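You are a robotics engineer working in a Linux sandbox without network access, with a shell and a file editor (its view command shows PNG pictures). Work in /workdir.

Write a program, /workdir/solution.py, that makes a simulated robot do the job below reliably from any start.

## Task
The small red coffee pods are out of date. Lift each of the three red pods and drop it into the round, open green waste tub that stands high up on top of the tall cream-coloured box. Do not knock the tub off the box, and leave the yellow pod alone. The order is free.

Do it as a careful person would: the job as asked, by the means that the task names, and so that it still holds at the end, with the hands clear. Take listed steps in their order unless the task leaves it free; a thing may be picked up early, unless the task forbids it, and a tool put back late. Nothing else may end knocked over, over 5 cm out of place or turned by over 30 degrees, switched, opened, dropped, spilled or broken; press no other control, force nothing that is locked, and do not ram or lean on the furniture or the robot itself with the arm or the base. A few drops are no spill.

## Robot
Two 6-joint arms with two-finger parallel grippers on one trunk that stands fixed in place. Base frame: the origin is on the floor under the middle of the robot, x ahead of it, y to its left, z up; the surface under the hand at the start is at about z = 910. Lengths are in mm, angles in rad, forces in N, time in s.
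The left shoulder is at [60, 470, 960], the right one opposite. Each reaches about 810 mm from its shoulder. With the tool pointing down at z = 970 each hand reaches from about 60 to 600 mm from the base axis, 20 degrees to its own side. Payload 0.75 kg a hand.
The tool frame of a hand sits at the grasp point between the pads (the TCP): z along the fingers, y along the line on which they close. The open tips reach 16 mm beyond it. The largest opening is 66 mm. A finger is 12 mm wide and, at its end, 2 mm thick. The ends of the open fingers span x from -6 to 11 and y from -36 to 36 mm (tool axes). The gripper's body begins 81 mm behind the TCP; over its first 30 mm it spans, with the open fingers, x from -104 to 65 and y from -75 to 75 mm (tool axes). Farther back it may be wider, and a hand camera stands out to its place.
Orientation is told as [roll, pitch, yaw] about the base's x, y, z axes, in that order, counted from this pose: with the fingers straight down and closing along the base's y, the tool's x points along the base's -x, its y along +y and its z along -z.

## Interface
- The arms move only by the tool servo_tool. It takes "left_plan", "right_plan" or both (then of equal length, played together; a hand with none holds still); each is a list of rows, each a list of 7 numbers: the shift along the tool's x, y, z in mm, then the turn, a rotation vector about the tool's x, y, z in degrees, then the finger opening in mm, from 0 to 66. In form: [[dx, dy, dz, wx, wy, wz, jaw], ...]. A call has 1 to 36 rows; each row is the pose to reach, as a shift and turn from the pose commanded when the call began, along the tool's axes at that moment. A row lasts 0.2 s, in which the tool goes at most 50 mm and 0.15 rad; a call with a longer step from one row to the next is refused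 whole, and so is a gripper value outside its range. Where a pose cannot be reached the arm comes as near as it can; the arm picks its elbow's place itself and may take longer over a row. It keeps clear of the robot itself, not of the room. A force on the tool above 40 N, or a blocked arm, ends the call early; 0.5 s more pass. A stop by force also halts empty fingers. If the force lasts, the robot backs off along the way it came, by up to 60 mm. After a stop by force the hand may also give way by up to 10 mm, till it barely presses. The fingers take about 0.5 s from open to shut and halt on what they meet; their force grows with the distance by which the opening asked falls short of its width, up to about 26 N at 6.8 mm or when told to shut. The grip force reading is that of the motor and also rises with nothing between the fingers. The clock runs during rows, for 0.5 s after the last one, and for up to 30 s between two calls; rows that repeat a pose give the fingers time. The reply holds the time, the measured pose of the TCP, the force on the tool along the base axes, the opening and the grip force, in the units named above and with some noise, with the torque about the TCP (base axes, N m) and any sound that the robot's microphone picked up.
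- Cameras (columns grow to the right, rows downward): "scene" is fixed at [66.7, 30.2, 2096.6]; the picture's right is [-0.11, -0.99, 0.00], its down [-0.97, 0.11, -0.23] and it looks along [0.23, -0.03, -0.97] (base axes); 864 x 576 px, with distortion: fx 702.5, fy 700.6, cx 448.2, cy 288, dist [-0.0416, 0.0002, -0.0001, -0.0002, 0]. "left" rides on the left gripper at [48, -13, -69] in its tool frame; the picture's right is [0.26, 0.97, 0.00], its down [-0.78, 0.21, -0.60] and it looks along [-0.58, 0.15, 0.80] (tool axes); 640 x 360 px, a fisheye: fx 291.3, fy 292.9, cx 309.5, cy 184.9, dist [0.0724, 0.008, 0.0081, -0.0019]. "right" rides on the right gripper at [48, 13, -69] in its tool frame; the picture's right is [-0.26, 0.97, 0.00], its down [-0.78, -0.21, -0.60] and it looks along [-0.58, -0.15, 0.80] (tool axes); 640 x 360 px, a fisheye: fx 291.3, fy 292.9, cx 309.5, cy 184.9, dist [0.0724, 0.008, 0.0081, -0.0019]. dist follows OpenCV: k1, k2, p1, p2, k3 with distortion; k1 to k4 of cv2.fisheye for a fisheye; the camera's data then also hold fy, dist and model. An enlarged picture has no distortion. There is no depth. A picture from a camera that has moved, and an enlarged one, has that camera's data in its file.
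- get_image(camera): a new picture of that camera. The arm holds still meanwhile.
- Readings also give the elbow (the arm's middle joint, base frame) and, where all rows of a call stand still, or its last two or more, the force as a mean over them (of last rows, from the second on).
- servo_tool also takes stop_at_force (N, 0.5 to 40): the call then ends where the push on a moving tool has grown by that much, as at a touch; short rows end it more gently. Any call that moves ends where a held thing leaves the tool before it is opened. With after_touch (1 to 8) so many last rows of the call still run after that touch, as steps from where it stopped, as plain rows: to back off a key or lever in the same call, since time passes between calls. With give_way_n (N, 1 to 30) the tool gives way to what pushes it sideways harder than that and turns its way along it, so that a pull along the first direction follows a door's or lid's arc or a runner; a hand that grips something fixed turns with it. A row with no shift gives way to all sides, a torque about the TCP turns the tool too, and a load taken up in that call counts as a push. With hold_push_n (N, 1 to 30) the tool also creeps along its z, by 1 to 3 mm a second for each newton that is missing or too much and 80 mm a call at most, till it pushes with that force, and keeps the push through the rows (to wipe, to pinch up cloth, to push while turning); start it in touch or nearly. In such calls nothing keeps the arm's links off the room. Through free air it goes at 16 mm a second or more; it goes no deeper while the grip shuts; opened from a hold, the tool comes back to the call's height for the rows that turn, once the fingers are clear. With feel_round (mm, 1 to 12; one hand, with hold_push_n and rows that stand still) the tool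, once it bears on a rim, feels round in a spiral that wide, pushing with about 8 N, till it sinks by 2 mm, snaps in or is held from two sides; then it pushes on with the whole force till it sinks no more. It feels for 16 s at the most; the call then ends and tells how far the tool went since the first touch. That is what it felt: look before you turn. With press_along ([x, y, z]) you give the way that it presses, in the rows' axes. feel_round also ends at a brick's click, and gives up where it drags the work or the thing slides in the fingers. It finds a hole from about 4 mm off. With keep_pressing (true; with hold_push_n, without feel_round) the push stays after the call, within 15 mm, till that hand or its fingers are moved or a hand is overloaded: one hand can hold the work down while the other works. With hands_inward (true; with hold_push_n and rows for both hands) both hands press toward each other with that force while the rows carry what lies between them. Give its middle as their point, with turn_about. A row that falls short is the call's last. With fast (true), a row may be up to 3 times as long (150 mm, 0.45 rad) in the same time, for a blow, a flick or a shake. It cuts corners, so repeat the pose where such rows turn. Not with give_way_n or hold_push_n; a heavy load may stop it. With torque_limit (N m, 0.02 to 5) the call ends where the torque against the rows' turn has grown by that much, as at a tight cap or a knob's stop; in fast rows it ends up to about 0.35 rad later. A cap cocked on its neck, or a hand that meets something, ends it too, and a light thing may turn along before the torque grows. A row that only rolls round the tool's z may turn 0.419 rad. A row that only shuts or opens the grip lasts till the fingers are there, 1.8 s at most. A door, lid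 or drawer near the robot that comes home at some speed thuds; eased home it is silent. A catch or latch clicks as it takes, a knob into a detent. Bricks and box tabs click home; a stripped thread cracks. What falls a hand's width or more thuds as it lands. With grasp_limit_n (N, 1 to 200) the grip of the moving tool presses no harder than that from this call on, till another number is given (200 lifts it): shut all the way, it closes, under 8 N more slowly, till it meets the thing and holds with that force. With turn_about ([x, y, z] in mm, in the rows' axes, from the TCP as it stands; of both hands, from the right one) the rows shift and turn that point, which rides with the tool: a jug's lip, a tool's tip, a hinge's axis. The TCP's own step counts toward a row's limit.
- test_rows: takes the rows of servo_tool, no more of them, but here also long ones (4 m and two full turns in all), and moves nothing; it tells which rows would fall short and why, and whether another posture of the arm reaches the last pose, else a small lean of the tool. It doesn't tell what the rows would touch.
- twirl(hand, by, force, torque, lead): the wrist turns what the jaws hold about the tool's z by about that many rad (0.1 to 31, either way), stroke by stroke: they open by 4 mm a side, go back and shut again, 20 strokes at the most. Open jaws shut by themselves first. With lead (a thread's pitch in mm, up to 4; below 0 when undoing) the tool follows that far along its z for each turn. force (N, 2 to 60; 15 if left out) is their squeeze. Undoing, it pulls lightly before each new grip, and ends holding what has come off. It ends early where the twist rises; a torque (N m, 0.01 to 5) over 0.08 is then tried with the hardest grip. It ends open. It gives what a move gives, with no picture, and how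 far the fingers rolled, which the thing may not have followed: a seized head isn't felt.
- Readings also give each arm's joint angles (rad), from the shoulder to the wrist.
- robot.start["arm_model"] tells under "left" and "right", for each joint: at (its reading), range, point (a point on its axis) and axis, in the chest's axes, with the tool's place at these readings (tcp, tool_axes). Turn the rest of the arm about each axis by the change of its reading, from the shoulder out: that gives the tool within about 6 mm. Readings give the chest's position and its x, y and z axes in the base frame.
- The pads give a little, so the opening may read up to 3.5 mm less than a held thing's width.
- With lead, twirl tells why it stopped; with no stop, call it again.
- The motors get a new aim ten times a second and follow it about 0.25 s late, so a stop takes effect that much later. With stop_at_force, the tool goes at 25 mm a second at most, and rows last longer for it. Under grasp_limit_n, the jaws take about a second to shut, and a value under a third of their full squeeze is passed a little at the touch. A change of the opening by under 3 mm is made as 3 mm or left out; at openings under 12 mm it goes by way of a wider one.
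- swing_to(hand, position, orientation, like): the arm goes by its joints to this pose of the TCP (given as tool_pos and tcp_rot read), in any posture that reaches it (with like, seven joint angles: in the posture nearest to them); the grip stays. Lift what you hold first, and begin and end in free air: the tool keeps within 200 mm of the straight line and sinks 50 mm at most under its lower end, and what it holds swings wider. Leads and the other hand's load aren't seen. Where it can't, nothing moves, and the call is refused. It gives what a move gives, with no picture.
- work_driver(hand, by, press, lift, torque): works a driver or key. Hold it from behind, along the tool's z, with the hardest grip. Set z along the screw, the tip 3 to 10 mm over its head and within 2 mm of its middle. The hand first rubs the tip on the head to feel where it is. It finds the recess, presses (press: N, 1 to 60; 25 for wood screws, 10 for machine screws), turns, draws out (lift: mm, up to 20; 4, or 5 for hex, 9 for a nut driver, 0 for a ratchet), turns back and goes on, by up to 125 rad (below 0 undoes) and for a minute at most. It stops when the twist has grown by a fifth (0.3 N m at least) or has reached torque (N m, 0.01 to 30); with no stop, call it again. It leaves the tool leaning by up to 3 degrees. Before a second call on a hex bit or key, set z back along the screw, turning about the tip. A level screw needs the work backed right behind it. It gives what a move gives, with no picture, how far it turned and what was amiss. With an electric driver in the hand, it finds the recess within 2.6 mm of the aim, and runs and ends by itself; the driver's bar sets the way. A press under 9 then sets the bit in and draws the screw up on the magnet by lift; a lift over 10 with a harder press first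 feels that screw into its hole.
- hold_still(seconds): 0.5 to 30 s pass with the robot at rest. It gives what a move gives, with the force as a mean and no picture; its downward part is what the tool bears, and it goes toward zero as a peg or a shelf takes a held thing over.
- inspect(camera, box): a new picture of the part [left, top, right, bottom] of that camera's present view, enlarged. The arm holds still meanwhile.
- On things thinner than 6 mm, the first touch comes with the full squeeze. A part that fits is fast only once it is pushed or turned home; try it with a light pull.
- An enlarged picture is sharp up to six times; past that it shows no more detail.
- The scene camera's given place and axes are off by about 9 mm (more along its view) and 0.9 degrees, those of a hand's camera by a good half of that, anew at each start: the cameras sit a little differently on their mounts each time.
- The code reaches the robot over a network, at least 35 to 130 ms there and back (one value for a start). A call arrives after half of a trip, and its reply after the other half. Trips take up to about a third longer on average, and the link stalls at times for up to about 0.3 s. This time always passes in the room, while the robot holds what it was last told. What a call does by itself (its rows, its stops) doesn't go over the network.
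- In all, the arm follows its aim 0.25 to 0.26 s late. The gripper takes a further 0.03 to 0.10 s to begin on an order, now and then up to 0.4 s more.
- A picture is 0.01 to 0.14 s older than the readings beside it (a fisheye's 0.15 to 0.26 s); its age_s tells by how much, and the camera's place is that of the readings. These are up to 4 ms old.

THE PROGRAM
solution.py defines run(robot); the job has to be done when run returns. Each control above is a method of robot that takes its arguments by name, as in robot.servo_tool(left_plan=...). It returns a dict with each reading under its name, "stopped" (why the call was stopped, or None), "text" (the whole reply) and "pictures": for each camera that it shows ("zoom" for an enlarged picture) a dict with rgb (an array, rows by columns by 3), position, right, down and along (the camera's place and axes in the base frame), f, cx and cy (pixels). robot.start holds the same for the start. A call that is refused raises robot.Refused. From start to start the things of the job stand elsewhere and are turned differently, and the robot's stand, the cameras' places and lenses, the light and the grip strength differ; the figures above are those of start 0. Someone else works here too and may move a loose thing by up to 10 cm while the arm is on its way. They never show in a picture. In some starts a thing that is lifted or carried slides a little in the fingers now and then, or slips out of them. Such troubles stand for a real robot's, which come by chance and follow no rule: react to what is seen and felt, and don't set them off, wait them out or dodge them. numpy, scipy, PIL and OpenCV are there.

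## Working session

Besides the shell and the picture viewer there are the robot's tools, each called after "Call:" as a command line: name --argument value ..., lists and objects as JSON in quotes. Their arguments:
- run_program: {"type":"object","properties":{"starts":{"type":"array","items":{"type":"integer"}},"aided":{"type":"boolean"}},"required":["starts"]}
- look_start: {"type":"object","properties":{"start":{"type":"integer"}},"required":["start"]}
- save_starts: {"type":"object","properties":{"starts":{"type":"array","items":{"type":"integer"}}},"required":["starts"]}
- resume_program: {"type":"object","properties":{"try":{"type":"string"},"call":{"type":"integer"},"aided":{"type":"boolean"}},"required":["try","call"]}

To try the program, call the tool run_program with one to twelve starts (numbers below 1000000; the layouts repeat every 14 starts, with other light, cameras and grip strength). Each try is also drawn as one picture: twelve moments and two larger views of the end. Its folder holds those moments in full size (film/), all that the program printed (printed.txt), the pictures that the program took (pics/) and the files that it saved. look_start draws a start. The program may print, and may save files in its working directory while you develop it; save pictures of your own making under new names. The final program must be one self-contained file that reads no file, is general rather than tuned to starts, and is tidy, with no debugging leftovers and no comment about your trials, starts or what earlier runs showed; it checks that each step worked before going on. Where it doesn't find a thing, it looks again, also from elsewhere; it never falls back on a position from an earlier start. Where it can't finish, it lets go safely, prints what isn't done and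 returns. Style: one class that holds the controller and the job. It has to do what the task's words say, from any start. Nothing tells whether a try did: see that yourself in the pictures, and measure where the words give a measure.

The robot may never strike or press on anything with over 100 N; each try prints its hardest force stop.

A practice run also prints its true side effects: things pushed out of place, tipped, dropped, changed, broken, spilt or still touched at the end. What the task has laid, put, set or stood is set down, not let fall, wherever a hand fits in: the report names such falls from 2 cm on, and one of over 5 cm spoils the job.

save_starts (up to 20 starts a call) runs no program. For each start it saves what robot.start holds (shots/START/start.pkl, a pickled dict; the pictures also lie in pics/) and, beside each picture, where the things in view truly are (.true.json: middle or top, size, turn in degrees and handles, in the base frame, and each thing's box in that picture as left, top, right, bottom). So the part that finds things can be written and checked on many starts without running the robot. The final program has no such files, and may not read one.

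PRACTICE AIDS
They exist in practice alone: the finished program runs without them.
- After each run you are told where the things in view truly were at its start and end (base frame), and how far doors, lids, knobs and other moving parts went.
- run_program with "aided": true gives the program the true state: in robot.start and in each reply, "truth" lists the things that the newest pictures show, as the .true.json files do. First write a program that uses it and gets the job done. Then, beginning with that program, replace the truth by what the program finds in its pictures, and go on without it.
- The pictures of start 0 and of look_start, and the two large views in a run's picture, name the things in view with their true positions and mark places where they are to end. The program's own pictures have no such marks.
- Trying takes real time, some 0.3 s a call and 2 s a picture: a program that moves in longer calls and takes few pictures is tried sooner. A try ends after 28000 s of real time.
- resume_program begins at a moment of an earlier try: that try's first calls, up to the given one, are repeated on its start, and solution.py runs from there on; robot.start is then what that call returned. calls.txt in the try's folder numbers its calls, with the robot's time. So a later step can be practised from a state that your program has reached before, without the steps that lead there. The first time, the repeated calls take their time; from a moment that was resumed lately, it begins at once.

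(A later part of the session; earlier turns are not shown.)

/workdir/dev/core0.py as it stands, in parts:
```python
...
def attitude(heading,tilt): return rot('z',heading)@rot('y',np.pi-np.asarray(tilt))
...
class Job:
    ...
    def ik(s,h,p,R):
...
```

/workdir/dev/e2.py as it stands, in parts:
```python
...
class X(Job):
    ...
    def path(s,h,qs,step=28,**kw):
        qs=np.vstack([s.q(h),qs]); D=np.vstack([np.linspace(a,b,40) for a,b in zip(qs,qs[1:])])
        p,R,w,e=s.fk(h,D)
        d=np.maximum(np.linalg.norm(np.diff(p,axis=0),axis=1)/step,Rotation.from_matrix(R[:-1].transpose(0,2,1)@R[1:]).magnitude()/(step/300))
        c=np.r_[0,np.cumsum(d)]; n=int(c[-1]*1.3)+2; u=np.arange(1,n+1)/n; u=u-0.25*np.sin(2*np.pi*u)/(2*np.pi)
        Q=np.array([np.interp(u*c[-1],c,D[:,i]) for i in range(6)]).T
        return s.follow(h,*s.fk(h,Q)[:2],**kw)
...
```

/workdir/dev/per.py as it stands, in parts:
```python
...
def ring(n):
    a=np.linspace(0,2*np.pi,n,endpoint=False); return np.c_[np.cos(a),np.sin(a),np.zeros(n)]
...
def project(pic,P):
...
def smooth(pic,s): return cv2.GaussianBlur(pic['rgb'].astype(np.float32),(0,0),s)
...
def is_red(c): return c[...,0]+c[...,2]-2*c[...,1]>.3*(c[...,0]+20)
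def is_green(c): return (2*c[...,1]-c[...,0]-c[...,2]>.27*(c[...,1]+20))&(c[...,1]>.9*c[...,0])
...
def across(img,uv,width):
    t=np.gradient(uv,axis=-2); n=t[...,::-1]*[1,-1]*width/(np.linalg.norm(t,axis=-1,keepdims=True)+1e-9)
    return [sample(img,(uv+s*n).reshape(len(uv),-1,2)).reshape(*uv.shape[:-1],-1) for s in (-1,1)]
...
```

```bash
cd /workdir && cat >> dev/per.py <<'E'
def optimise(score,spread,rounds,size):
    rng=np.random.default_rng(0); trial=rng.normal(size=(size,len(spread)))*spread; trial[0]=0
    for k in range(rounds):
        s=score(trial,k/(rounds-1)); order=np.argsort(-s)[:size//15]; best=trial[order]
        trial=best[np.arange(size)%len(best)]; trial[len(best):]+=rng.multivariate_normal(np.zeros(len(spread)),.5*np.cov(best.T),size-len(best))
    return best[0],s[order[0]]
def in_tool(pic,pose,fix=0):
    p,R=pose; return dict(pic,position=(pic['position']-p)@R+fix,**{k:pic[k]@R for k in('right','down','along')})
def finger_edges(jaw):
    h=jaw/2; a=np.array([[-15.5,h+3.6,-20],[-2.5,h,16],[7.5,h+2.1,16]]); b=np.array([[-2.5,h,16],[7.5,h,16],[14.3,h+18.3,-20]])
    e=np.linspace(a,b,12,axis=1)[:,1:-1]
    return np.vstack([e,e[:,::-1]*[1,-1,1]])
def fit_fingers(cam,jaw):
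    E=finger_edges(jaw)
    def score(d,late):
        w=16*(1.5/16)**late
        a,b=across(np.log(smooth(cam,w/2)+20),project(cam,E-d[:,None,None]),w)
        return np.nan_to_num(np.tanh((b-a).mean(-1)/.7)).mean((1,2))
    return optimise(score,[4,4,4],8,1200)
def tub_curves(eye,centre,foot=TUB_FOOT_R):
    to=eye-centre; a=np.arctan2(to[1],to[0]); h=np.arccos(min(1,(TUB_R+(TUB_R-foot)*to[2]/70)/np.hypot(to[0],to[1])))
    u=np.array([[np.cos(a+s*h),np.sin(a+s*h),0] for s in(1,-1)])
    side=np.linspace(u*TUB_R,u*foot-[0,0,70],12,axis=1)[:,1:-1]; side[0]=side[0,::-1]
    return np.vstack([(ring(60)*TUB_R).reshape(6,10,3),side])
def place(x,C,centre): return np.einsum('hij,enj->heni',Rotation.from_rotvec(np.c_[x[:,3:],0*x[:,0]]).as_matrix(),C,optimize=True)+(centre+x[:,:3])[:,None,None]
def fit_rim(pic,centre,foot=TUB_FOOT_R):
    C=tub_curves(pic['position'],centre,foot)
    def score(x,late):
        w=6*(1.2/6)**late
        b,a=across(smooth(pic,w/2),project(pic,place(x,C,centre)),w)
        step=np.tanh(np.linalg.norm(np.log((a+20)/(b+20)),axis=-1)/.35)
        return np.where(is_green(a)&~is_red(b),np.nan_to_num(step),0).mean((1,2))-.004*((x/spread)**2).sum(1)
    spread=np.array([12,12,9,.05,.05])
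    return optimise(score,spread,12,2500),C
E
cat > dev/tr.py <<'E'
import sys,pickle,time; sys.path.insert(0,'dev')
from per import *
np.set_printoptions(precision=2,suppress=True,linewidth=220)
tiles=[]
for run,tub in (('003_start0',[400,-10,1155.]),('003_start3',[450,-10,1155.])):
    for e in pickle.load(open(f'runs/{run}/log.pkl','rb')):
        if e['tag'] in('far','b50','b0'):
            t0=time.time(); cam=in_tool(e['zoom'],e['pose']); fix,s=fit_fingers(cam,e['state']['left_grip_width']); print(e['tag'],cam['position'],fix,round(s,2),round(time.time()-t0,1))
        if e['tag'] in('pre','over') and e['hand']=='left':
            pic=dict(e['pic']); pic['position']=pic['position']+e['pose'][1]@fix
            for off in ([0,0,0],[15,-15,8],[-20,-12,-8]):
              t0=time.time(); c=np.array(tub)+off; (x,s),C=fit_rim(pic,c); print('   ',e['tag'],x[:3]+off,np.degrees(x[3:]),round(s,2),round(time.time()-t0,1))
            im=pic['rgb'][:,:,::-1].copy()
            for u in project(pic,place(x[None],C,c)).reshape(-1,2): cv2.circle(im,tuple(u.round().astype(int).tolist()),1,(255,0,255),-1)
            tiles.append(im[:200,120:520])
cv2.imwrite('dev/m1.png',cv2.resize(np.vstack([np.hstack(tiles[k:k+3]) for k in range(0,12,3)]),None,fx=1.5,fy=1.5))
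E
python dev/tr.py
```

```text
far [ 48.66 -13.17 -69.5 ] [-6.47  3.85 -4.36] 0.55 0.2
b50 [ 48.53 -12.87 -69.54] [-6.41  3.67 -3.98] 0.62 0.2
b0 [ 48.4  -12.85 -69.6 ] [-6.29  3.59 -3.9 ] 0.63 0.2
    pre [ 4.41 -2.87 -5.71] [ 4.15 -0.64] 0.36 0.9
    pre [ 5.87 -4.01 -5.48] [ 2.4  -1.91] 0.37 0.5
    pre [ 5.12 -3.13 -5.72] [ 3.81 -0.98] 0.35 0.6
    over [ 4.74 -3.3  -1.93] [ 4.92 -3.01] 0.3 0.6
    over [ 33.05 -11.31 -12.77] [ 1.66 -0.89] 0.27 0.6
    over [ 4.38 -2.92 -2.35] [ 3.55 -4.1 ] 0.29 0.5
far [ 48.96 -12.52 -69.  ] [-6.71  3.08 -4.26] 0.54 0.2
b50 [ 48.42 -12.46 -69.55] [-6.32  3.34 -3.84] 0.62 0.2
b0 [ 48.82 -12.47 -69.33] [-6.63  3.3  -3.96] 0.62 0.2
    pre [ 4.38 -5.08 -3.07] [ 0.35 -2.76] 0.27 0.8
    pre [ 4.36 -5.01 -3.  ] [ 0.4  -2.91] 0.27 0.5
    pre [ 4.16 -4.61 -2.85] [ 0.55 -2.67] 0.23 0.6
    over [ 4.73 -3.23 -1.61] [ 4.55 -3.69] 0.29 0.6
    over [ 4.9  -3.36 -1.62] [ 4.56 -3.6 ] 0.28 0.5
    over [ 5.02 -2.9  -1.86] [ 3.39 -4.29] 0.28 0.5
far [ 47.91 -13.62 -69.23] [-5.83  4.3  -4.35] 0.44 0.2
b50 [ 48.25 -13.57 -69.15] [-6.01  4.33 -4.32] 0.47 0.2
b0 [ 48.04 -13.69 -69.21] [-5.91  4.44 -4.33] 0.59 0.2
    pre [ 4.53 -1.68 -3.42] [ 1.97 -2.26] 0.32 1.1
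    pre [ 4.3  -1.45 -3.27] [ 2.05 -2.44] 0.31 0.7
    pre [ 4.31 -1.61 -3.37] [ 2.04 -2.33] 0.29 0.7
    over [ 5.38 -0.8  -1.76] [ 5.01 -2.55] 0.29 0.6
    over [ 32.25  -9.07 -11.43] [1.37 0.1 ] 0.23 0.8
    over [ 5.31 -0.89 -1.67] [ 5.15 -2.66] 0.28 0.7
far [ 47.53 -12.96 -68.68] [ 0.45  3.03 -3.6 ] 0.66 0.2
b50 [ 47.7  -13.2  -68.93] [ 0.34  3.28 -3.46] 0.69 0.2
b0 [ 47.29 -13.22 -68.96] [ 0.72  3.29 -3.38] 0.7 0.2
    pre [ 4.88 -2.76 -0.46] [ 1.69 -1.89] 0.47 0.7
    pre [ 5.17 -2.75 -0.25] [ 1.97 -1.54] 0.46 0.7
    pre [ 5.14 -2.61 -0.49] [ 2.34 -1.23] 0.43 0.7
    over [ 3.52 -5.33 -0.6 ] [ 2.44 -2.5 ] 0.49 0.7
    over [ 3.34 -5.43 -0.54] [ 2.67 -2.53] 0.5 0.7
    over [ 3.45 -5.35 -0.58] [ 2.59 -2.47] 0.48 0.8
far [ 47.5  -13.05 -69.02] [ 0.52  3.19 -3.29] 0.64 0.2
b50 [ 47.14 -12.95 -68.78] [ 0.87  3.01 -3.47] 0.68 0.2
b0 [ 47.35 -13.13 -68.66] [ 0.63  3.18 -3.56] 0.7 0.2
    pre [ 3.81 -2.26  0.45] [ 1.98 -2.33] 0.46 0.6
    pre [ 3.72 -2.25  0.42] [ 2.15 -2.16] 0.46 0.7
    pre [ 4.43 -2.26  0.06] [ 1.8  -1.26] 0.41 0.6
    over [ 3.3  -5.45 -0.42] [ 2.68 -2.52] 0.46 0.7
    over [ 3.29 -5.73 -0.62] [ 2.18 -3.12] 0.47 0.7
    over [ 3.28 -5.46 -0.37] [ 2.58 -2.65] 0.46 0.7
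far [ 47.76 -13.38 -68.99] [ 0.45  3.53 -3.45] 0.67 0.2
b50 [ 47.6  -13.4  -69.09] [ 0.56  3.42 -3.36] 0.68 0.2
b0 [ 47.44 -13.23 -69.1 ] [ 0.74  3.21 -3.83] 0.68 0.2
    pre [ 5.53 -2.97 -0.08] [ 1.45 -1.66] 0.55 0.7
    pre [ 6.04 -3.4  -0.24] [ 1.26 -1.77] 0.55 0.7
    pre [ 5.45 -2.86 -0.07] [ 1.59 -1.7 ] 0.52 0.7
    over [ 3.47 -5.66 -0.36] [ 2.24 -2.76] 0.47 0.6
    over [ 2.97 -5.53 -0.42] [ 2.65 -2.79] 0.48 0.6
    over [ 3.37 -5.72 -0.42] [ 2.26 -2.77] 0.47 0.6
```

View /workdir/dev/m1.png

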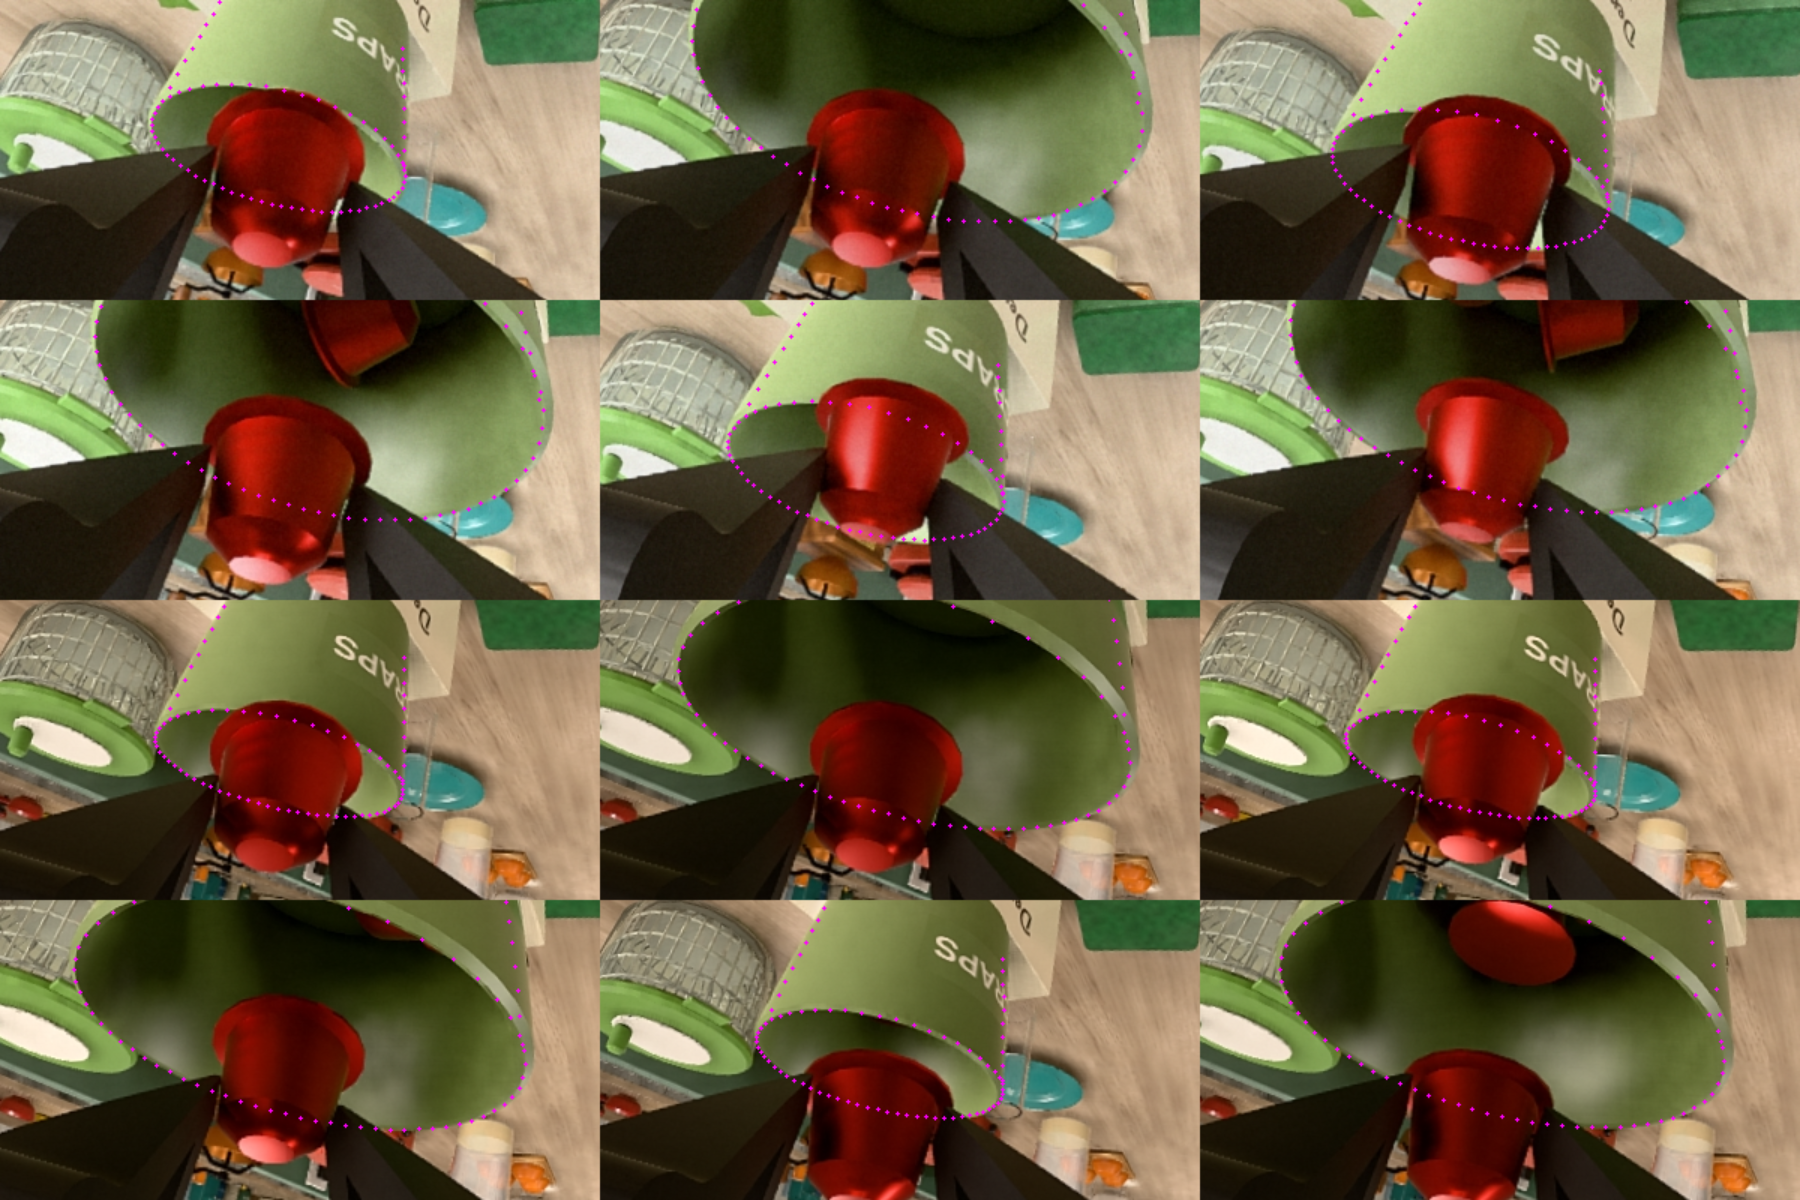

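```bash
cd /workdir && cat > dev/t2.py <<'E'
exec(open('dev/core0.py').read())
import json
class Rb: pass
np.set_printoptions(precision=2,suppress=True,linewidth=200)
rb=Rb(); rb.start=pickle.load(open('shots/0/start.pkl','rb')); j=Job(rb); a=j.arm['left']; print(a)
for st in range(14):
    t=json.load(open(f'shots/{st}/pics/000_scene.true.json'))['things']; tub=[o['centre'] for o in t if 'scraps tub' in o['name']][0]
    s=pickle.load(open(f'shots/{st}/start.pkl','rb'))
    print(st,tub,s['chest position'],s['left_tool_pos'],[ (np.array(o['centre'][:2])-tub[:2]).tolist() for o in t if o['name']=='coffee pod'])
for tub in ([400,40],[450,-10],[500,-10],[500,-60]):
  for z in (1185,1215):
    to=tub-a['shoulder'][:2]; hd=np.arctan2(to[1],to[0]); tl=np.radians(np.arange(45,91,5)); R=attitude(hd+0*tl,tl); p=np.array([*tub,z])+0*R[:,0]
    print(tub,z,np.linalg.norm(p-a['hand']*R[:,:,2]-a['shoulder'],axis=1).round(),j.ik('left',p,R)[0][:,2],j.ik('left',p,R)[0][[0,-1],4])
E
python dev/t2.py; grep -n "1185" runs/003_start0/printed.txt | head -3
```

```text
{'shoulder': array([ 60. , 469.9, 960. ]), 'upper': np.float64(305.86707897385753), 'fore': np.float64(299.97448224807397), 'hand': np.float64(199.70513263308982), 'bend': np.float64(0.19587970366250523), 'range': array([[-3.05,  3.05],
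       [-1.82,  1.22],
       [ 0.03,  3.11],
       [-3.05,  3.05],
       [-1.83,  2.2 ],
       [-3.05,  3.05]])}
0 [400.0, -10.0, 1120.0] [-0.0, -0.1, 960.0] [300.5, 470.1, 1158.1] [[-128.0, -26.0], [65.0, 84.0], [-86.0, 144.0], [80.0, 140.0]]
1 [500.0, 40.0, 1120.0] [-0.0, 0.1, 960.0] [300.5, 470.2, 1158.0] [[-129.0, -53.0], [-107.0, 136.0], [-125.0, 9.0]]
2 [450.0, -60.0, 1120.0] [-0.1, -0.1, 960.0] [300.4, 470.3, 1158.2] [[-103.0, -16.0], [29.0, 154.0], [-69.0, 165.0]]
3 [450.0, -10.0, 1120.0] [-0.0, 0.0, 960.1] [300.2, 470.2, 1157.6] [[-135.0, 33.0], [-43.0, 126.0], [-118.0, 147.0]]
4 [500.0, -60.0, 1120.0] [-0.1, 0.1, 960.0] [300.5, 469.8, 1158.2] [[-122.0, 27.0], [-7.0, 103.0], [-92.0, 148.0]]
5 [450.0, -10.0, 1120.0] [-0.1, 0.0, 960.1] [300.6, 470.0, 1157.9] [[-102.0, 70.0], [-25.0, 95.0], [-134.0, 128.0]]
6 [450.0, -10.0, 1120.0] [0.1, 0.0, 959.9] [300.1, 470.5, 1157.9] [[-131.0, 29.0], [78.0, 82.0], [-101.0, 84.0]]
7 [400.0, -60.0, 1120.0] [0.0, 0.0, 960.1] [300.6, 469.8, 1157.8] [[-129.0, -54.0], [-40.0, 89.0], [-117.0, 165.0]]
8 [500.0, -60.0, 1120.0] [0.1, 0.1, 959.9] [300.6, 470.1, 1157.8] [[-108.0, 6.0], [18.0, 154.0], [-65.0, 117.0]]
9 [400.0, -60.0, 1120.0] [0.1, 0.1, 960.0] [300.3, 469.6, 1158.5] [[-105.0, 45.0], [55.0, 89.0], [-72.0, 148.0]]
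10 [400.0, -60.0, 1120.0] [-0.0, -0.0, 959.9] [300.3, 470.3, 1158.0] [[-119.0, 30.0], [-111.0, 119.0], [-31.0, 89.0]]
11 [450.0, -10.0, 1120.0] [-0.3, -0.1, 960.0] [300.5, 469.8, 1157.8] [[-131.0, -62.0], [-20.0, 127.0], [-123.0, 5.0]]
12 [500.0, -10.0, 1120.0] [0.0, -0.1, 960.0] [300.4, 470.5, 1157.5] [[-104.0, -19.0], [5.0, 140.0], [-61.0, 157.0]]
13 [400.0, -60.0, 1120.0] [-0.2, -0.1, 960.1] [300.8, 470.4, 1157.8] [[-43.0, 84.0], [7.0, 146.0], [-125.0, -7.0]]
[400, 40] 1185 [547. 530. 513. 496. 480. 465. 450. 437. 425. 415.] [1.08 1.21 1.32 1.42 1.51 1.59 1.66 1.73 1.78 1.83] [1.07 0.25]
[400, 40] 1215 [568. 551. 533. 516. 500. 484. 469. 455. 443. 432.] [0.91 1.06 1.18 1.3  1.4  1.49 1.57 1.64 1.7  1.75] [1.2  0.16]
[450, -10] 1185 [602. 584. 568. 551. 536. 521. 508. 495. 484. 475.] [0.44 0.73 0.91 1.05 1.17 1.27 1.35 1.42 1.48 1.53] [1.32 0.18]
[450, -10] 1215 [620. 603. 586. 570. 554. 539. 524. 512. 500. 490.] [0.2  0.39 0.71 0.89 1.03 1.15 1.24 1.33 1.4  1.45] [1.48 0.09]
[500, -10] 1185 [628. 611. 594. 578. 563. 548. 535. 523. 513. 504.] [0.2  0.2  0.59 0.8  0.95 1.07 1.17 1.25 1.32 1.37] [1.41 0.13]
[500, -10] 1215 [646. 629. 612. 595. 580. 565. 551. 539. 528. 518.] [0.2  0.2  0.2  0.57 0.78 0.93 1.05 1.15 1.22 1.28] [1.45 0.04]
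[500, -60] 1185 [659. 642. 625. 610. 595. 581. 568. 556. 547. 538.] [0.2  0.2  0.2  0.2  0.58 0.77 0.91 1.01 1.09 1.15] [1.37 0.05]
[500, -60] 1215 [676. 659. 642. 626. 611. 596. 583. 571. 560. 552.] [0.2  0.2  0.2  0.2  0.2  0.55 0.75 0.88 0.97 1.05] [1.41 0.05]
11: t 24.4 left cmd [ 400.  -10. 1185.] err [-0.6 -0.4 -5.2] [ 0.94 -0.17  0.01] F [-13.4, 20.2, -15.9] w 30.2 9.8 None []
12: t 26.4 left cmd [ 400.  -10. 1185.] err [-0.3 -1.5 -4.7] [ 0.8  -0.06 -0.03] F [-13.9, 18.4, -14.8] w 48.1 0.1 None []
26: t 56.3 left cmd [ 400.  -10. 1185.] err [-0.5 -0.2 -4.4] [ 0.8  -0.06  0.14] F [-15.3, 19.6, -15.8] w 32.4 9.0 None []
```

Create /workdir/solution.py:
```python
"""Drop the three red coffee pods into the green tub on top of the tall box.

The scene camera maps the counter, the hand camera guides the fingers onto each
pod and over the tub, and every move is planned against a model of the arm and
of the things on the counter. Lengths are in mm and angles in rad.
"""
import cv2
import numpy as np
from scipy.optimize import least_squares
from scipy.spatial.transform import Rotation

HANDS = ("left", "right")
UP = np.array([0.0, 0.0, 1.0])
POD_COUNT = 3
MAX_ROUNDS = 24
MAX_TRIES_PER_SPOT = 4

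# Sizes of the things.
TABLE_Z = 910.0
BOX_HALF = np.array([60.0, 40.0])
BOX_TOP = TABLE_Z + 175
RIM_Z = BOX_TOP + 70
TUB_R, TUB_FOOT_R, TUB_WALL = 50.0, 45.0, 3.0
POD_R, POD_H = 18.0, 27.0
POD_PROFILE = ((18.4, -12.0), (18.4, -10.75), (12.2, 9.2), (6.2, 14.9))  # radius, height

# The grip.
OPEN = 56.0
GRIP_FORCE = 10.0
GRIP_POINT = np.array([2.5, 0.0, 5.0])  # where a held pod sits, in tool axes
GRIP_HEIGHT = 16.5  # of that point over the counter
STANDOFFS = (150.0, 55.0, 15.0)  # where the hand stops to look on its way to a pod
LIFT = 60.0
FINGER_SECTIONS = (  # z, least x, greatest x, thickness
    (16, -3, 9, 2), (10, -6, 11, 5), (4, -8, 12, 7), (-4, -12, 14, 11),
    (-12, -16, 16, 15), (-22, -21, 19, 19), (-34, -28, 22, 24),
    (-46, -32, 32, 29), (-58, -32, 34, 32), (-72, -26, 26, 32))

# The pictures.
FINGERTIP_VIEW = [190, 10, 430, 220]
CELL = 2.0
PLAN = np.moveaxis(np.mgrid[100:900:CELL, -600:600:CELL], 0, -1)


class PodClearer:
    """Controller and job. A step that fails raises RuntimeError and is tried anew."""

    def __init__(self, robot):
        self.robot, self.state = robot, robot.start
        self.lean = {hand: np.eye(3) for hand in HANDS}  # true tool axes in the read ones
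        self.home = {hand: self.pose(hand) for hand in HANDS}
        self.aim = {hand: self.home[hand][1] for hand in HANDS}  # commanded tool axes
        self.jaw = dict.fromkeys(HANDS, OPEN)
        self.arm = {hand: self.read_arm(hand) for hand in HANDS}
        self.eye = {hand: (robot.start["pictures"][hand]["position"] - p) @ R
                    for hand, (p, R) in self.home.items()}  # camera place in tool axes
        self.eye_score = dict.fromkeys(HANDS, 0.3)

        self.tub = self.box = self.contents = None
        self.pods = []  # (place, whether it was seen whole) of the red pods on the counter
        self.things = np.empty((0, 4))  # upright cylinders: x, y, radius, top
        self.shift = np.zeros(3)  # from the map to the arm's readings
        self.shift_doubt = 25.0
        self.pending_match = None
        self.tried = []
        self.picked_at = None
        self.binned = 0

    # ------------------------------------------------------------------ the job

    def work(self):
        """Clear the red pods one by one, looking afresh after each pod or setback."""
        for _ in range(MAX_ROUNDS):
            try:
                self.park()
                if not self.survey():
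                    break
                hand = self.loaded_hand()
                if hand is None:
                    choice = self.choose() or self.search()
                    if choice is None:
                        break
                    hand = choice[0]
                    self.pick(*choice)
                self.deliver(hand)
            except (RuntimeError, self.robot.Refused) as setback:
                print(f"Looking again: {setback}")
        self.finish()

    def finish(self):
        """Leave the hands empty and clear, and tell how the job stands."""
        for step in (self.put_back, self.park):
            try:
                step()
            except (RuntimeError, self.robot.Refused) as setback:
                print(f"Could not withdraw: {setback}")
        if self.tub is None:
            print("Not done: the green tub is not to be seen on its box.")
        if self.binned >= POD_COUNT and not self.pods:
            print("Done: the three red pods are in the tub.")
        else:
            print(f"Not done: {self.binned} of {POD_COUNT} red pods were seen to land in "
                  f"the tub and {len(self.pods)} are seen outside it.")

    def survey(self):
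        """Map the tub, the box, the pods and the clutter; False if the tub isn't found."""
        for picture in self.overviews():
            self.tub = self.find_tub(picture, 0.5)
            if self.tub is not None:
                break
        else:
            return False
        self.box = self.find_box(picture)
        self.pods, yellow, clutter = self.find_things(picture)
        self.things = np.reshape([[*place[:2], POD_R, TABLE_Z + POD_H]
                                  for place, _ in self.pods + yellow] + clutter, (-1, 4))

        if self.pending_match and self.still_there(self.pending_match[0], self.pods):
            self.register(*self.pending_match)
        self.pending_match = None

        contents = self.tub_contents(picture)
        if self.picked_at is not None and self.loaded_hand() is None:
            self.picked_at = None
            if self.gained_pod(self.contents, contents):
                self.binned += 1
                print(f"Pod {self.binned} is in the tub.")
        self.contents = contents
        return True

    def overviews(self):
        """Pictures of the whole counter: from the scene camera, then from raised hands."""
        yield self.scene_picture()
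        for hand in HANDS:
            place = self.home[hand][0] * [0.8, 0.6, 0] + (RIM_Z + 170) * UP
            self.travel(hand, place, self.attitude(-np.sign(place[1]) * 0.9, 0.7))
            pictures = [self.scene_picture(), self.hand_picture(hand)]
            self.park()
            yield from pictures

    def choose(self):
        """The easiest (hand, place, seen whole, attitude) among the mapped pods, or None."""
        best_cost, best = np.inf, None
        for place, whole in self.pods:
            if len(self.headings_tried(place)) >= MAX_TRIES_PER_SPOT:
                continue
            for hand in HANDS:
                cost, R = self.plan_grasp(hand, place + self.shift, UP, STANDOFFS[0])
                cost += 0 if whole else 30
                if cost < best_cost:
                    best_cost, best = cost, (hand, place, whole, R)
        return best

    def search(self):
        """Look round the box with the hand cameras if a pod is unaccounted for."""
        if self.binned + len(self.pods) >= POD_COUNT:
            return None
        places = (self.tub * [1, 1, 0] + (TABLE_Z + GRIP_HEIGHT) * UP
                  + 115 * self.circle(4) @ self.turn("z", self.box[2]).T)
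        eye = self.robot.start["pictures"]["scene"]["position"]
        for place in sorted(places, key=lambda place: -np.linalg.norm(place - eye)):
            plans = {hand: self.plan_grasp(hand, place + self.shift, UP, 230) for hand in HANDS}
            hand = min(HANDS, key=lambda hand: plans[hand][0])
            R = plans[hand][1]
            if R is None:
                continue
            self.travel(hand, *self.grip_pose(place + self.shift, R, 230))
            picture = self.hand_picture(hand)
            picture["position"] = picture["position"] - self.shift
            self.park()
            self.pods = [(found, False) for found, _ in self.find_things(picture)[0]]
            choice = self.choose()
            if choice:
                return choice
        return None

    def pick(self, hand, place, whole, R):
        """Close in on the pod mapped at place, grip it and lift it."""
        self.tried.append((place, np.arctan2(R[1, 2], R[0, 2])))
        self.travel(hand, *self.grip_pose(place + self.shift, R, STANDOFFS[0]))
        pod, axis = self.sight_pod(hand, place + self.shift, UP, 25 + self.shift_doubt, True)
        self.confirm_map(place, whole, pod)

        R = self.plan_grasp(hand, pod, axis, STANDOFFS[1])[1]
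        if R is None:
            raise RuntimeError("there is no room to grip the pod")
        self.travel(hand, *self.grip_pose(pod, R, STANDOFFS[1]), pace=20)
        pod, axis = self.sight_pod(hand, pod, axis, 15)
        self.move(hand, self.grip_pose(pod, R, STANDOFFS[2]))
        pod, axis = self.sight_pod(hand, pod, axis, 8)
        self.move(hand, self.grip_pose(pod, R))
        self.settle(hand, *self.grip_pose(pod, R), 2.0, 5.0)

        self.set_jaw(hand, 0.0)
        if self.loaded_hand() != hand:
            raise RuntimeError("the fingers missed the pod")
        self.picked_at = self.pose(hand)
        self.things = self.things_beside(pod)
        self.move(hand, (self.picked_at[0] + LIFT * UP, R))

    def confirm_map(self, place, whole, pod):
        """Check that nothing has been moved, and tie the map to the pod that the hand sees."""
        picture = self.scene_picture()
        tub = self.find_tub(picture, 0.6)
        red, yellow, _ = self.find_things(picture)
        strays = [found for found, seen_whole in red + yellow if seen_whole
                  and np.all(np.linalg.norm(self.things[:, :2] - found[:2], axis=1) > 10)]
        if whole and strays or tub is not None and np.linalg.norm(tub - self.tub) > 8:
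            raise RuntimeError("something has been moved")
        if not whole:
            return
        if np.linalg.norm(pod - place - self.shift) > 10 and not self.still_there(place, red):
            self.pending_match = (place, pod)
            self.tried.pop()
            raise RuntimeError("the hand camera and the map disagree about the pod")
        self.register(place, pod)

    def register(self, place, pod):
        self.shift, self.shift_doubt = pod - place, 0.0

    @staticmethod
    def still_there(place, pods):
        return any(whole and np.linalg.norm(found - place) < 4 for found, whole in pods)

    def deliver(self, hand):
        """Carry the held pod to the tub, let it drop in and draw back."""
        self.check_held(hand)
        ahead = (self.tub - self.arm[hand]["shoulder"]) * [1, 1, 0]
        ahead /= np.linalg.norm(ahead)
        lookout = self.plan_over_tub(hand, [self.tub + self.shift - 90 * ahead + 58 * UP], 0)
        self.travel(hand, *lookout)
        self.settle(hand, *lookout, 8.0, 20.0)
        self.sight_tub(hand)

        offsets = np.vstack([np.zeros(3), 13 * self.circle(8)])
        heights = np.arange(24, 56, 4)
        spots = self.tub + self.shift + offsets[:, None] + heights[:, None] * UP
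        costs = self.crowding(offsets)[:, None] + 0.4 * heights
        drop = self.plan_over_tub(hand, spots.reshape(-1, 3), costs.ravel())
        entry = self.grip_pose(self.tub + self.shift - 28 * ahead + 56 * UP, drop[1])
        self.move(hand, entry, drop)
        self.settle(hand, *drop, 5.0, 12.0)
        self.check_held(hand)
        self.set_jaw(hand, OPEN)
        self.move(hand, (entry[0] + 10 * UP, entry[1]), (lookout[0] + 15 * UP, lookout[1]))

    def put_back(self):
        """Stand a pod that could not be delivered where it was taken from."""
        hand = self.loaded_hand()
        if hand is not None:
            p, R = self.picked_at
            self.things = self.things_beside(p)
            self.travel(hand, p + LIFT * UP, R)
            self.move(hand, (p + 15 * UP, R))
            self.settle(hand, p + UP, R, 2.0, 15.0)
            self.set_jaw(hand, OPEN)

    def park(self):
        """Bring both hands home, clear of the work and out of the scene camera's view."""
        for hand in HANDS:
            p, R = self.pose(hand)
            if np.linalg.norm(p - self.home[hand][0]) < 45:
                continue
            if self.loaded_hand() != hand:
                self.jaw[hand] = OPEN
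            back = p + 45 * UP - 25 * R[:, 2]
            if self.clearance(hand, self.ik(hand, p, R)[0])[0] < 30 and self.ik(hand, back, R)[1][0]:
                self.move(hand, (back, R))
            self.travel(hand, *self.home[hand])

    def loaded_hand(self):
        """The hand whose fingers are shut on something of a pod's width, or None."""
        for hand in HANDS:
            if self.jaw[hand] == 0 and 15 < self.state[hand + "_grip_width"] < 40:
                return hand
        return None

    def check_held(self, hand):
        if self.loaded_hand() != hand:
            raise RuntimeError("the pod has slipped out of the fingers")

    # ----------------------------------------------------------------- planning

    def plan_grasp(self, hand, pod, axis, standoff):
        """Cost and attitude of the roomiest grasp, or (inf, None)."""
        heading, tilt = self.grid(np.radians(np.arange(-180, 180, 7.5)),
                                  np.radians(np.arange(20, 51, 5))).T
        R = self.attitude(heading, tilt)
        stages = [self.grip_pose(pod, R, back)[0] for back in (standoff, 40, 0)]
        solutions = [self.ik(hand, p, R) for p in stages + [stages[-1] + LIFT * UP]]
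        ok = np.all([reached for _, reached in solutions], axis=0)
        if not ok.any():
            return np.inf, None
        heading, tilt, R = heading[ok], tilt[ok], R[ok]
        q = np.array([joints[ok] for joints, _ in solutions])
        tower, things, _ = (gap.reshape(len(q), -1) for gap in
                            self.gaps(hand, q.reshape(-1, 6), self.things_beside(pod)))
        tower[0] -= self.shift_doubt
        tower, things, q = tower.min(0), things.min(0), q[2]

        cost = (np.maximum(35 - tower, 0) + 4 * np.maximum(15 - tower, 0)
                + np.maximum(20 - things, 0) + 5 * np.maximum(6 - things, 0)
                + 8 * np.abs(tilt - 0.55) + 4 * np.abs(q[:, 3])
                + 10 * np.maximum(0.7 - q[:, 4], 0) + 20 * np.maximum(0.9 - q[:, 2], 0))
        if axis[2] < 0.7:  # a pod on its side is gripped across or along its axis
            askew = heading - np.arctan2(axis[1], axis[0])
            cost += 25 * np.sin(2 * askew) ** 2 + 12 * np.sin(askew) ** 2
        earlier = self.headings_tried(pod - self.shift)
        if standoff == STANDOFFS[1]:  # the hand is there already: spare it a needless turn
            cost += 6 * Rotation.from_matrix(R @ self.pose(hand)[1].T).magnitude()
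            earlier = earlier[:-1]
        for before in earlier:
            cost += 5 + 12 * np.exp(12 * (np.cos(heading - before) - 1))
        cost[tower < 4] = np.inf
        return cost.min(), R[cost.argmin()] if np.isfinite(cost.min()) else None

    def headings_tried(self, place):
        return [heading for spot, heading in self.tried if np.linalg.norm(spot - place) < 20]

    def plan_over_tub(self, hand, spots, costs):
        """The best pose that holds the pod at one of the spots over or beside the tub."""
        index, tilt = self.grid(np.arange(len(spots)), np.radians(np.arange(46, 81, 2))).T
        index = index.astype(int)
        spot = np.asarray(spots)[index]
        reach = spot - self.arm[hand]["shoulder"]
        p, R = self.grip_pose(spot, self.attitude(np.arctan2(reach[:, 1], reach[:, 0]), tilt))
        q, ok = self.ik(hand, p, R)
        gap = self.gaps(hand, q, self.things[:0])[0]
        cost = (np.broadcast_to(costs, len(spots))[index] + 15 * np.abs(tilt - 0.95)
                + 60 * np.maximum(0.8 - q[:, 2], 0) + 2 * np.maximum(18 - gap, 0))
        cost[~ok | (gap < 10)] = np.inf
        if not np.isfinite(cost.min()):
            raise RuntimeError("the tub is out of reach")
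        return p[cost.argmin()], R[cost.argmin()]

    def crowding(self, offsets):
        """A cost for each offset from the tub's middle that favours its empty parts."""
        filled = self.disc_cells(TUB_R)[self.is_red(self.contents)]
        if len(filled) < 20:
            return -0.2 * np.linalg.norm(offsets, axis=1)
        return -0.6 * np.linalg.norm(offsets[:, None] - filled, axis=-1).mean(1)

    def plan_route(self, hand, start, goal):
        """Joint angles along a curve from start to goal that bends round what is in the way."""
        def curves(bends, count):
            u = np.linspace(0, 1, count)[:, None]
            return start + u * (goal - start) + 4 * u * (1 - u) * bends[:, None]

        def score(bends, _):
            q = curves(bends, 14)[:, 1:-1]
            gap = self.clearance(hand, q.reshape(-1, 6)).reshape(len(q), -1)
            strain = np.maximum(-self.joint_slack(hand, q), 0).sum(1)
            return -((np.maximum(45 - gap, 0) ** 2).mean(1) + 500 * strain
                     + 150 * (bends ** 2).sum(1))

        bend = np.zeros(6)
        if score(bend[None], 0)[0] < -1:
            bend = self.optimise(score, [0.15, 0.2, 0.2, 0.1, 0.15, 0.05], 4, 150)[0]
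        route = curves(bend[None], 400)[0]
        gap = self.clearance(hand, route[::7])
        if gap.min() < min(15, gap[0] - 4, gap[-1] - 4):
            raise RuntimeError("there is no clear way for the arm")
        return route

    def things_beside(self, pod):
        """The mapped things but for the pod itself and what it lies on."""
        distance = np.linalg.norm(self.things[:, :2] - (pod - self.shift)[:2], axis=1)
        return self.things[distance > self.things[:, 2] + 8]

    def clearance(self, hand, q):
        tower, things, table = self.gaps(hand, q, self.things)
        return np.min([tower - self.shift_doubt, things + 15, table + 10], axis=0)

    def gaps(self, hand, q, things):
        """Least distances of hand and forearm from box and tub, other things and counter."""
        p, R, wrist, elbow = self.fk(hand, q)
        outline = self.outline(hand)
        forearm = np.linspace(wrist, elbow, 8, axis=1)
        points = np.concatenate([p[:, None] + outline @ R.swapaxes(1, 2), forearm], 1) - self.shift
        girth = np.r_[np.zeros(len(outline)), np.full(8, 40.0)]
        xy, z = points[..., :2], points[..., 2]

        def solid(beside, above):
            return (np.hypot(np.maximum(beside, 0), np.maximum(above, 0))
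                    + np.minimum(np.maximum(beside, above), 0))

        def cylinder(centre, radius, above):
            return (solid(np.linalg.norm(xy - centre, axis=-1) - radius, above) - girth).min(1)

        tower = other = np.full(len(p), 500.0)
        if self.tub is not None:
            off = np.abs((xy - self.box[:2]) @ self.turn("z", self.box[2])[:2, :2]) - BOX_HALF
            box = (solid(solid(off[..., 0], off[..., 1]), z - BOX_TOP) - girth).min(1)
            tub = cylinder(self.tub[:2], TUB_R, np.maximum(z - RIM_Z, BOX_TOP - z))
            tower = np.minimum(box, tub)
        for x, y, radius, top in things:
            other = np.minimum(other, cylinder((x, y), radius, z - top))
        return tower, other, (z - girth).min(1) - TABLE_Z

    def outline(self, hand):
        """Points on the fingers, the gripper's body, its cameras and a held pod, in tool axes."""
        def block(*spans):
            points = self.grid(*(np.linspace(a, b, int(np.ceil(abs(b - a) / 22)) + 1)
                                 for a, b in spans))
            return points[np.any((points == points.min(0)) | (points == points.max(0)), 1)]

        side = -1 if hand == "left" else 1
        parts = [[[x, sign * (OPEN / 2 + y), z] for z, *xs, thickness in FINGER_SECTIONS
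                  for x in xs for y in (0, thickness) for sign in (-1, 1)],
                 block((-32, 30), (-75, 75), (-100, -76)),
                 block((45, 65), (4 * side, 26 * side), (-88, -68)),
                 block((-106, -62), (-23, 23), (-135, -97)),
                 block((-115, -106), (-23, 23), (-122, -106)),
                 block((-22, 22), (-32, 32), (-200, -135))]
        if self.jaw[hand] == 0:
            parts.append(GRIP_POINT + block((-12, 12), (-12, 12), (-8, 16)))
        return np.vstack(parts)

    # --------------------------------------------------------------- kinematics

    def read_arm(self, hand):
        model = self.robot.start["arm_model"][hand]
        point = np.array(model["point"])
        upper = point[3] - point[1]
        return {"shoulder": point[1] + self.state["chest position"],
                "upper": np.linalg.norm(upper),
                "fore": np.linalg.norm(point[5] - point[3]),
                "hand": np.linalg.norm(model["tcp"] - point[5]),
                "bend": np.arctan2(upper[0], upper[2]) - model["at"][1],
                "range": np.delete(model["range"], 2, axis=0)}

    def fk(self, hand, q):
        """Tool place, tool axes, wrist and elbow for rows of six joint angles."""
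        arm, turn = self.arm[hand], self.turn
        base = turn("z", q[:, 0])
        elbow = arm["shoulder"] + arm["upper"] * (base @ turn("y", q[:, 1] + arm["bend"]))[:, :, 2]
        fore = base @ turn("y", q[:, 1] + q[:, 2])
        wrist = elbow + arm["fore"] * fore[:, :, 2]
        R = fore @ turn("z", q[:, 3]) @ turn("y", q[:, 4]) @ turn("z", q[:, 5])
        return wrist + arm["hand"] * R[:, :, 2], R @ self.lean[hand], wrist, elbow

    def ik(self, hand, p, R):
        """Elbow-up joint angles for tool poses, and whether they are well within reach."""
        arm, p = self.arm[hand], np.atleast_2d(p)
        R = np.broadcast_to(R, (len(p), 3, 3)) @ self.lean[hand].T
        wrist = p - arm["hand"] * R[:, :, 2] - arm["shoulder"]
        a, b, d = arm["upper"], arm["fore"], np.linalg.norm(wrist, axis=1)
        yaw, out = np.arctan2(wrist[:, 1], wrist[:, 0]), np.hypot(wrist[:, 0], wrist[:, 1])
        slope = np.arctan2(out, wrist[:, 2])
        upper = slope - np.arccos(np.clip((a * a + d * d - b * b) / (2 * a * d), -1, 1))
        fore = slope + np.arccos(np.clip((b * b + d * d - a * a) / (2 * b * d), -1, 1))
        W = (self.turn("z", yaw) @ self.turn("y", fore)).swapaxes(1, 2) @ R
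        q = np.c_[yaw, upper - arm["bend"], fore - upper + arm["bend"],
                  np.arctan2(W[:, 1, 2], W[:, 0, 2]), np.arccos(W[:, 2, 2].clip(-1, 1)),
                  np.arctan2(W[:, 2, 1], -W[:, 2, 0])]
        return q, (self.joint_slack(hand, q) > 0) & (out > 110)

    def joint_slack(self, hand, q):
        """How far the joints are from their limits, a straight elbow and a straight wrist."""
        low, high = (self.arm[hand]["range"] + [0.2, -0.2]).T
        low = np.maximum(low, [-np.pi, -np.pi, 0.58, -2.0, 0.35, -np.pi])
        high = np.minimum(high, [np.pi, np.pi, np.pi, 2.0, np.pi, np.pi])
        return np.minimum(q - low, high - q).min(-1)

    def attitude(self, heading, tilt):
        """Tool axes with the fingers tilted from straight down toward a heading."""
        return self.turn("z", heading) @ self.turn("y", np.pi - tilt)

    @staticmethod
    def grip_pose(pod, R, back=0.0):
        return pod - R @ (GRIP_POINT + back * UP), R

    # ------------------------------------------------------------------- motion

    def pose(self, hand):
        """The tool's place as read, and its axes corrected by what the camera has shown."""
        R = Rotation.from_euler("xyz", self.state[hand + "_tcp_rot"]).as_matrix()
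        return np.array(self.state[hand + "_tool_pos"]), R * [-1, 1, -1] @ self.lean[hand]

    def travel(self, hand, p, R, pace=32):
        """Go to a pose along a route that keeps clear of everything mapped."""
        start, goal = self.ik(hand, *self.pose(hand))[0][0], self.ik(hand, p, R)[0][0]
        self.follow(hand, *self.fk(hand, self.plan_route(hand, start, goal))[:2], pace)

    def move(self, hand, *poses):
        """Go slowly through the poses in straight lines."""
        poses = (self.pose(hand), *poses)
        u = np.linspace(0, 1, 200)[:, None]
        places, axes = [], []
        for (p0, R0), (p1, R1) in zip(poses, poses[1:]):
            places.append(p0 + u * (p1 - p0))
            twist = Rotation.from_matrix(R0.T @ R1).as_rotvec()
            axes.append(R0 @ Rotation.from_rotvec(u * twist).as_matrix())
        self.follow(hand, np.concatenate(places), np.concatenate(axes), 14)

    def settle(self, hand, p, R, wanted, allowed):
        """Take up the play of the soft joints until the tool is at p."""
        for _ in range(4):
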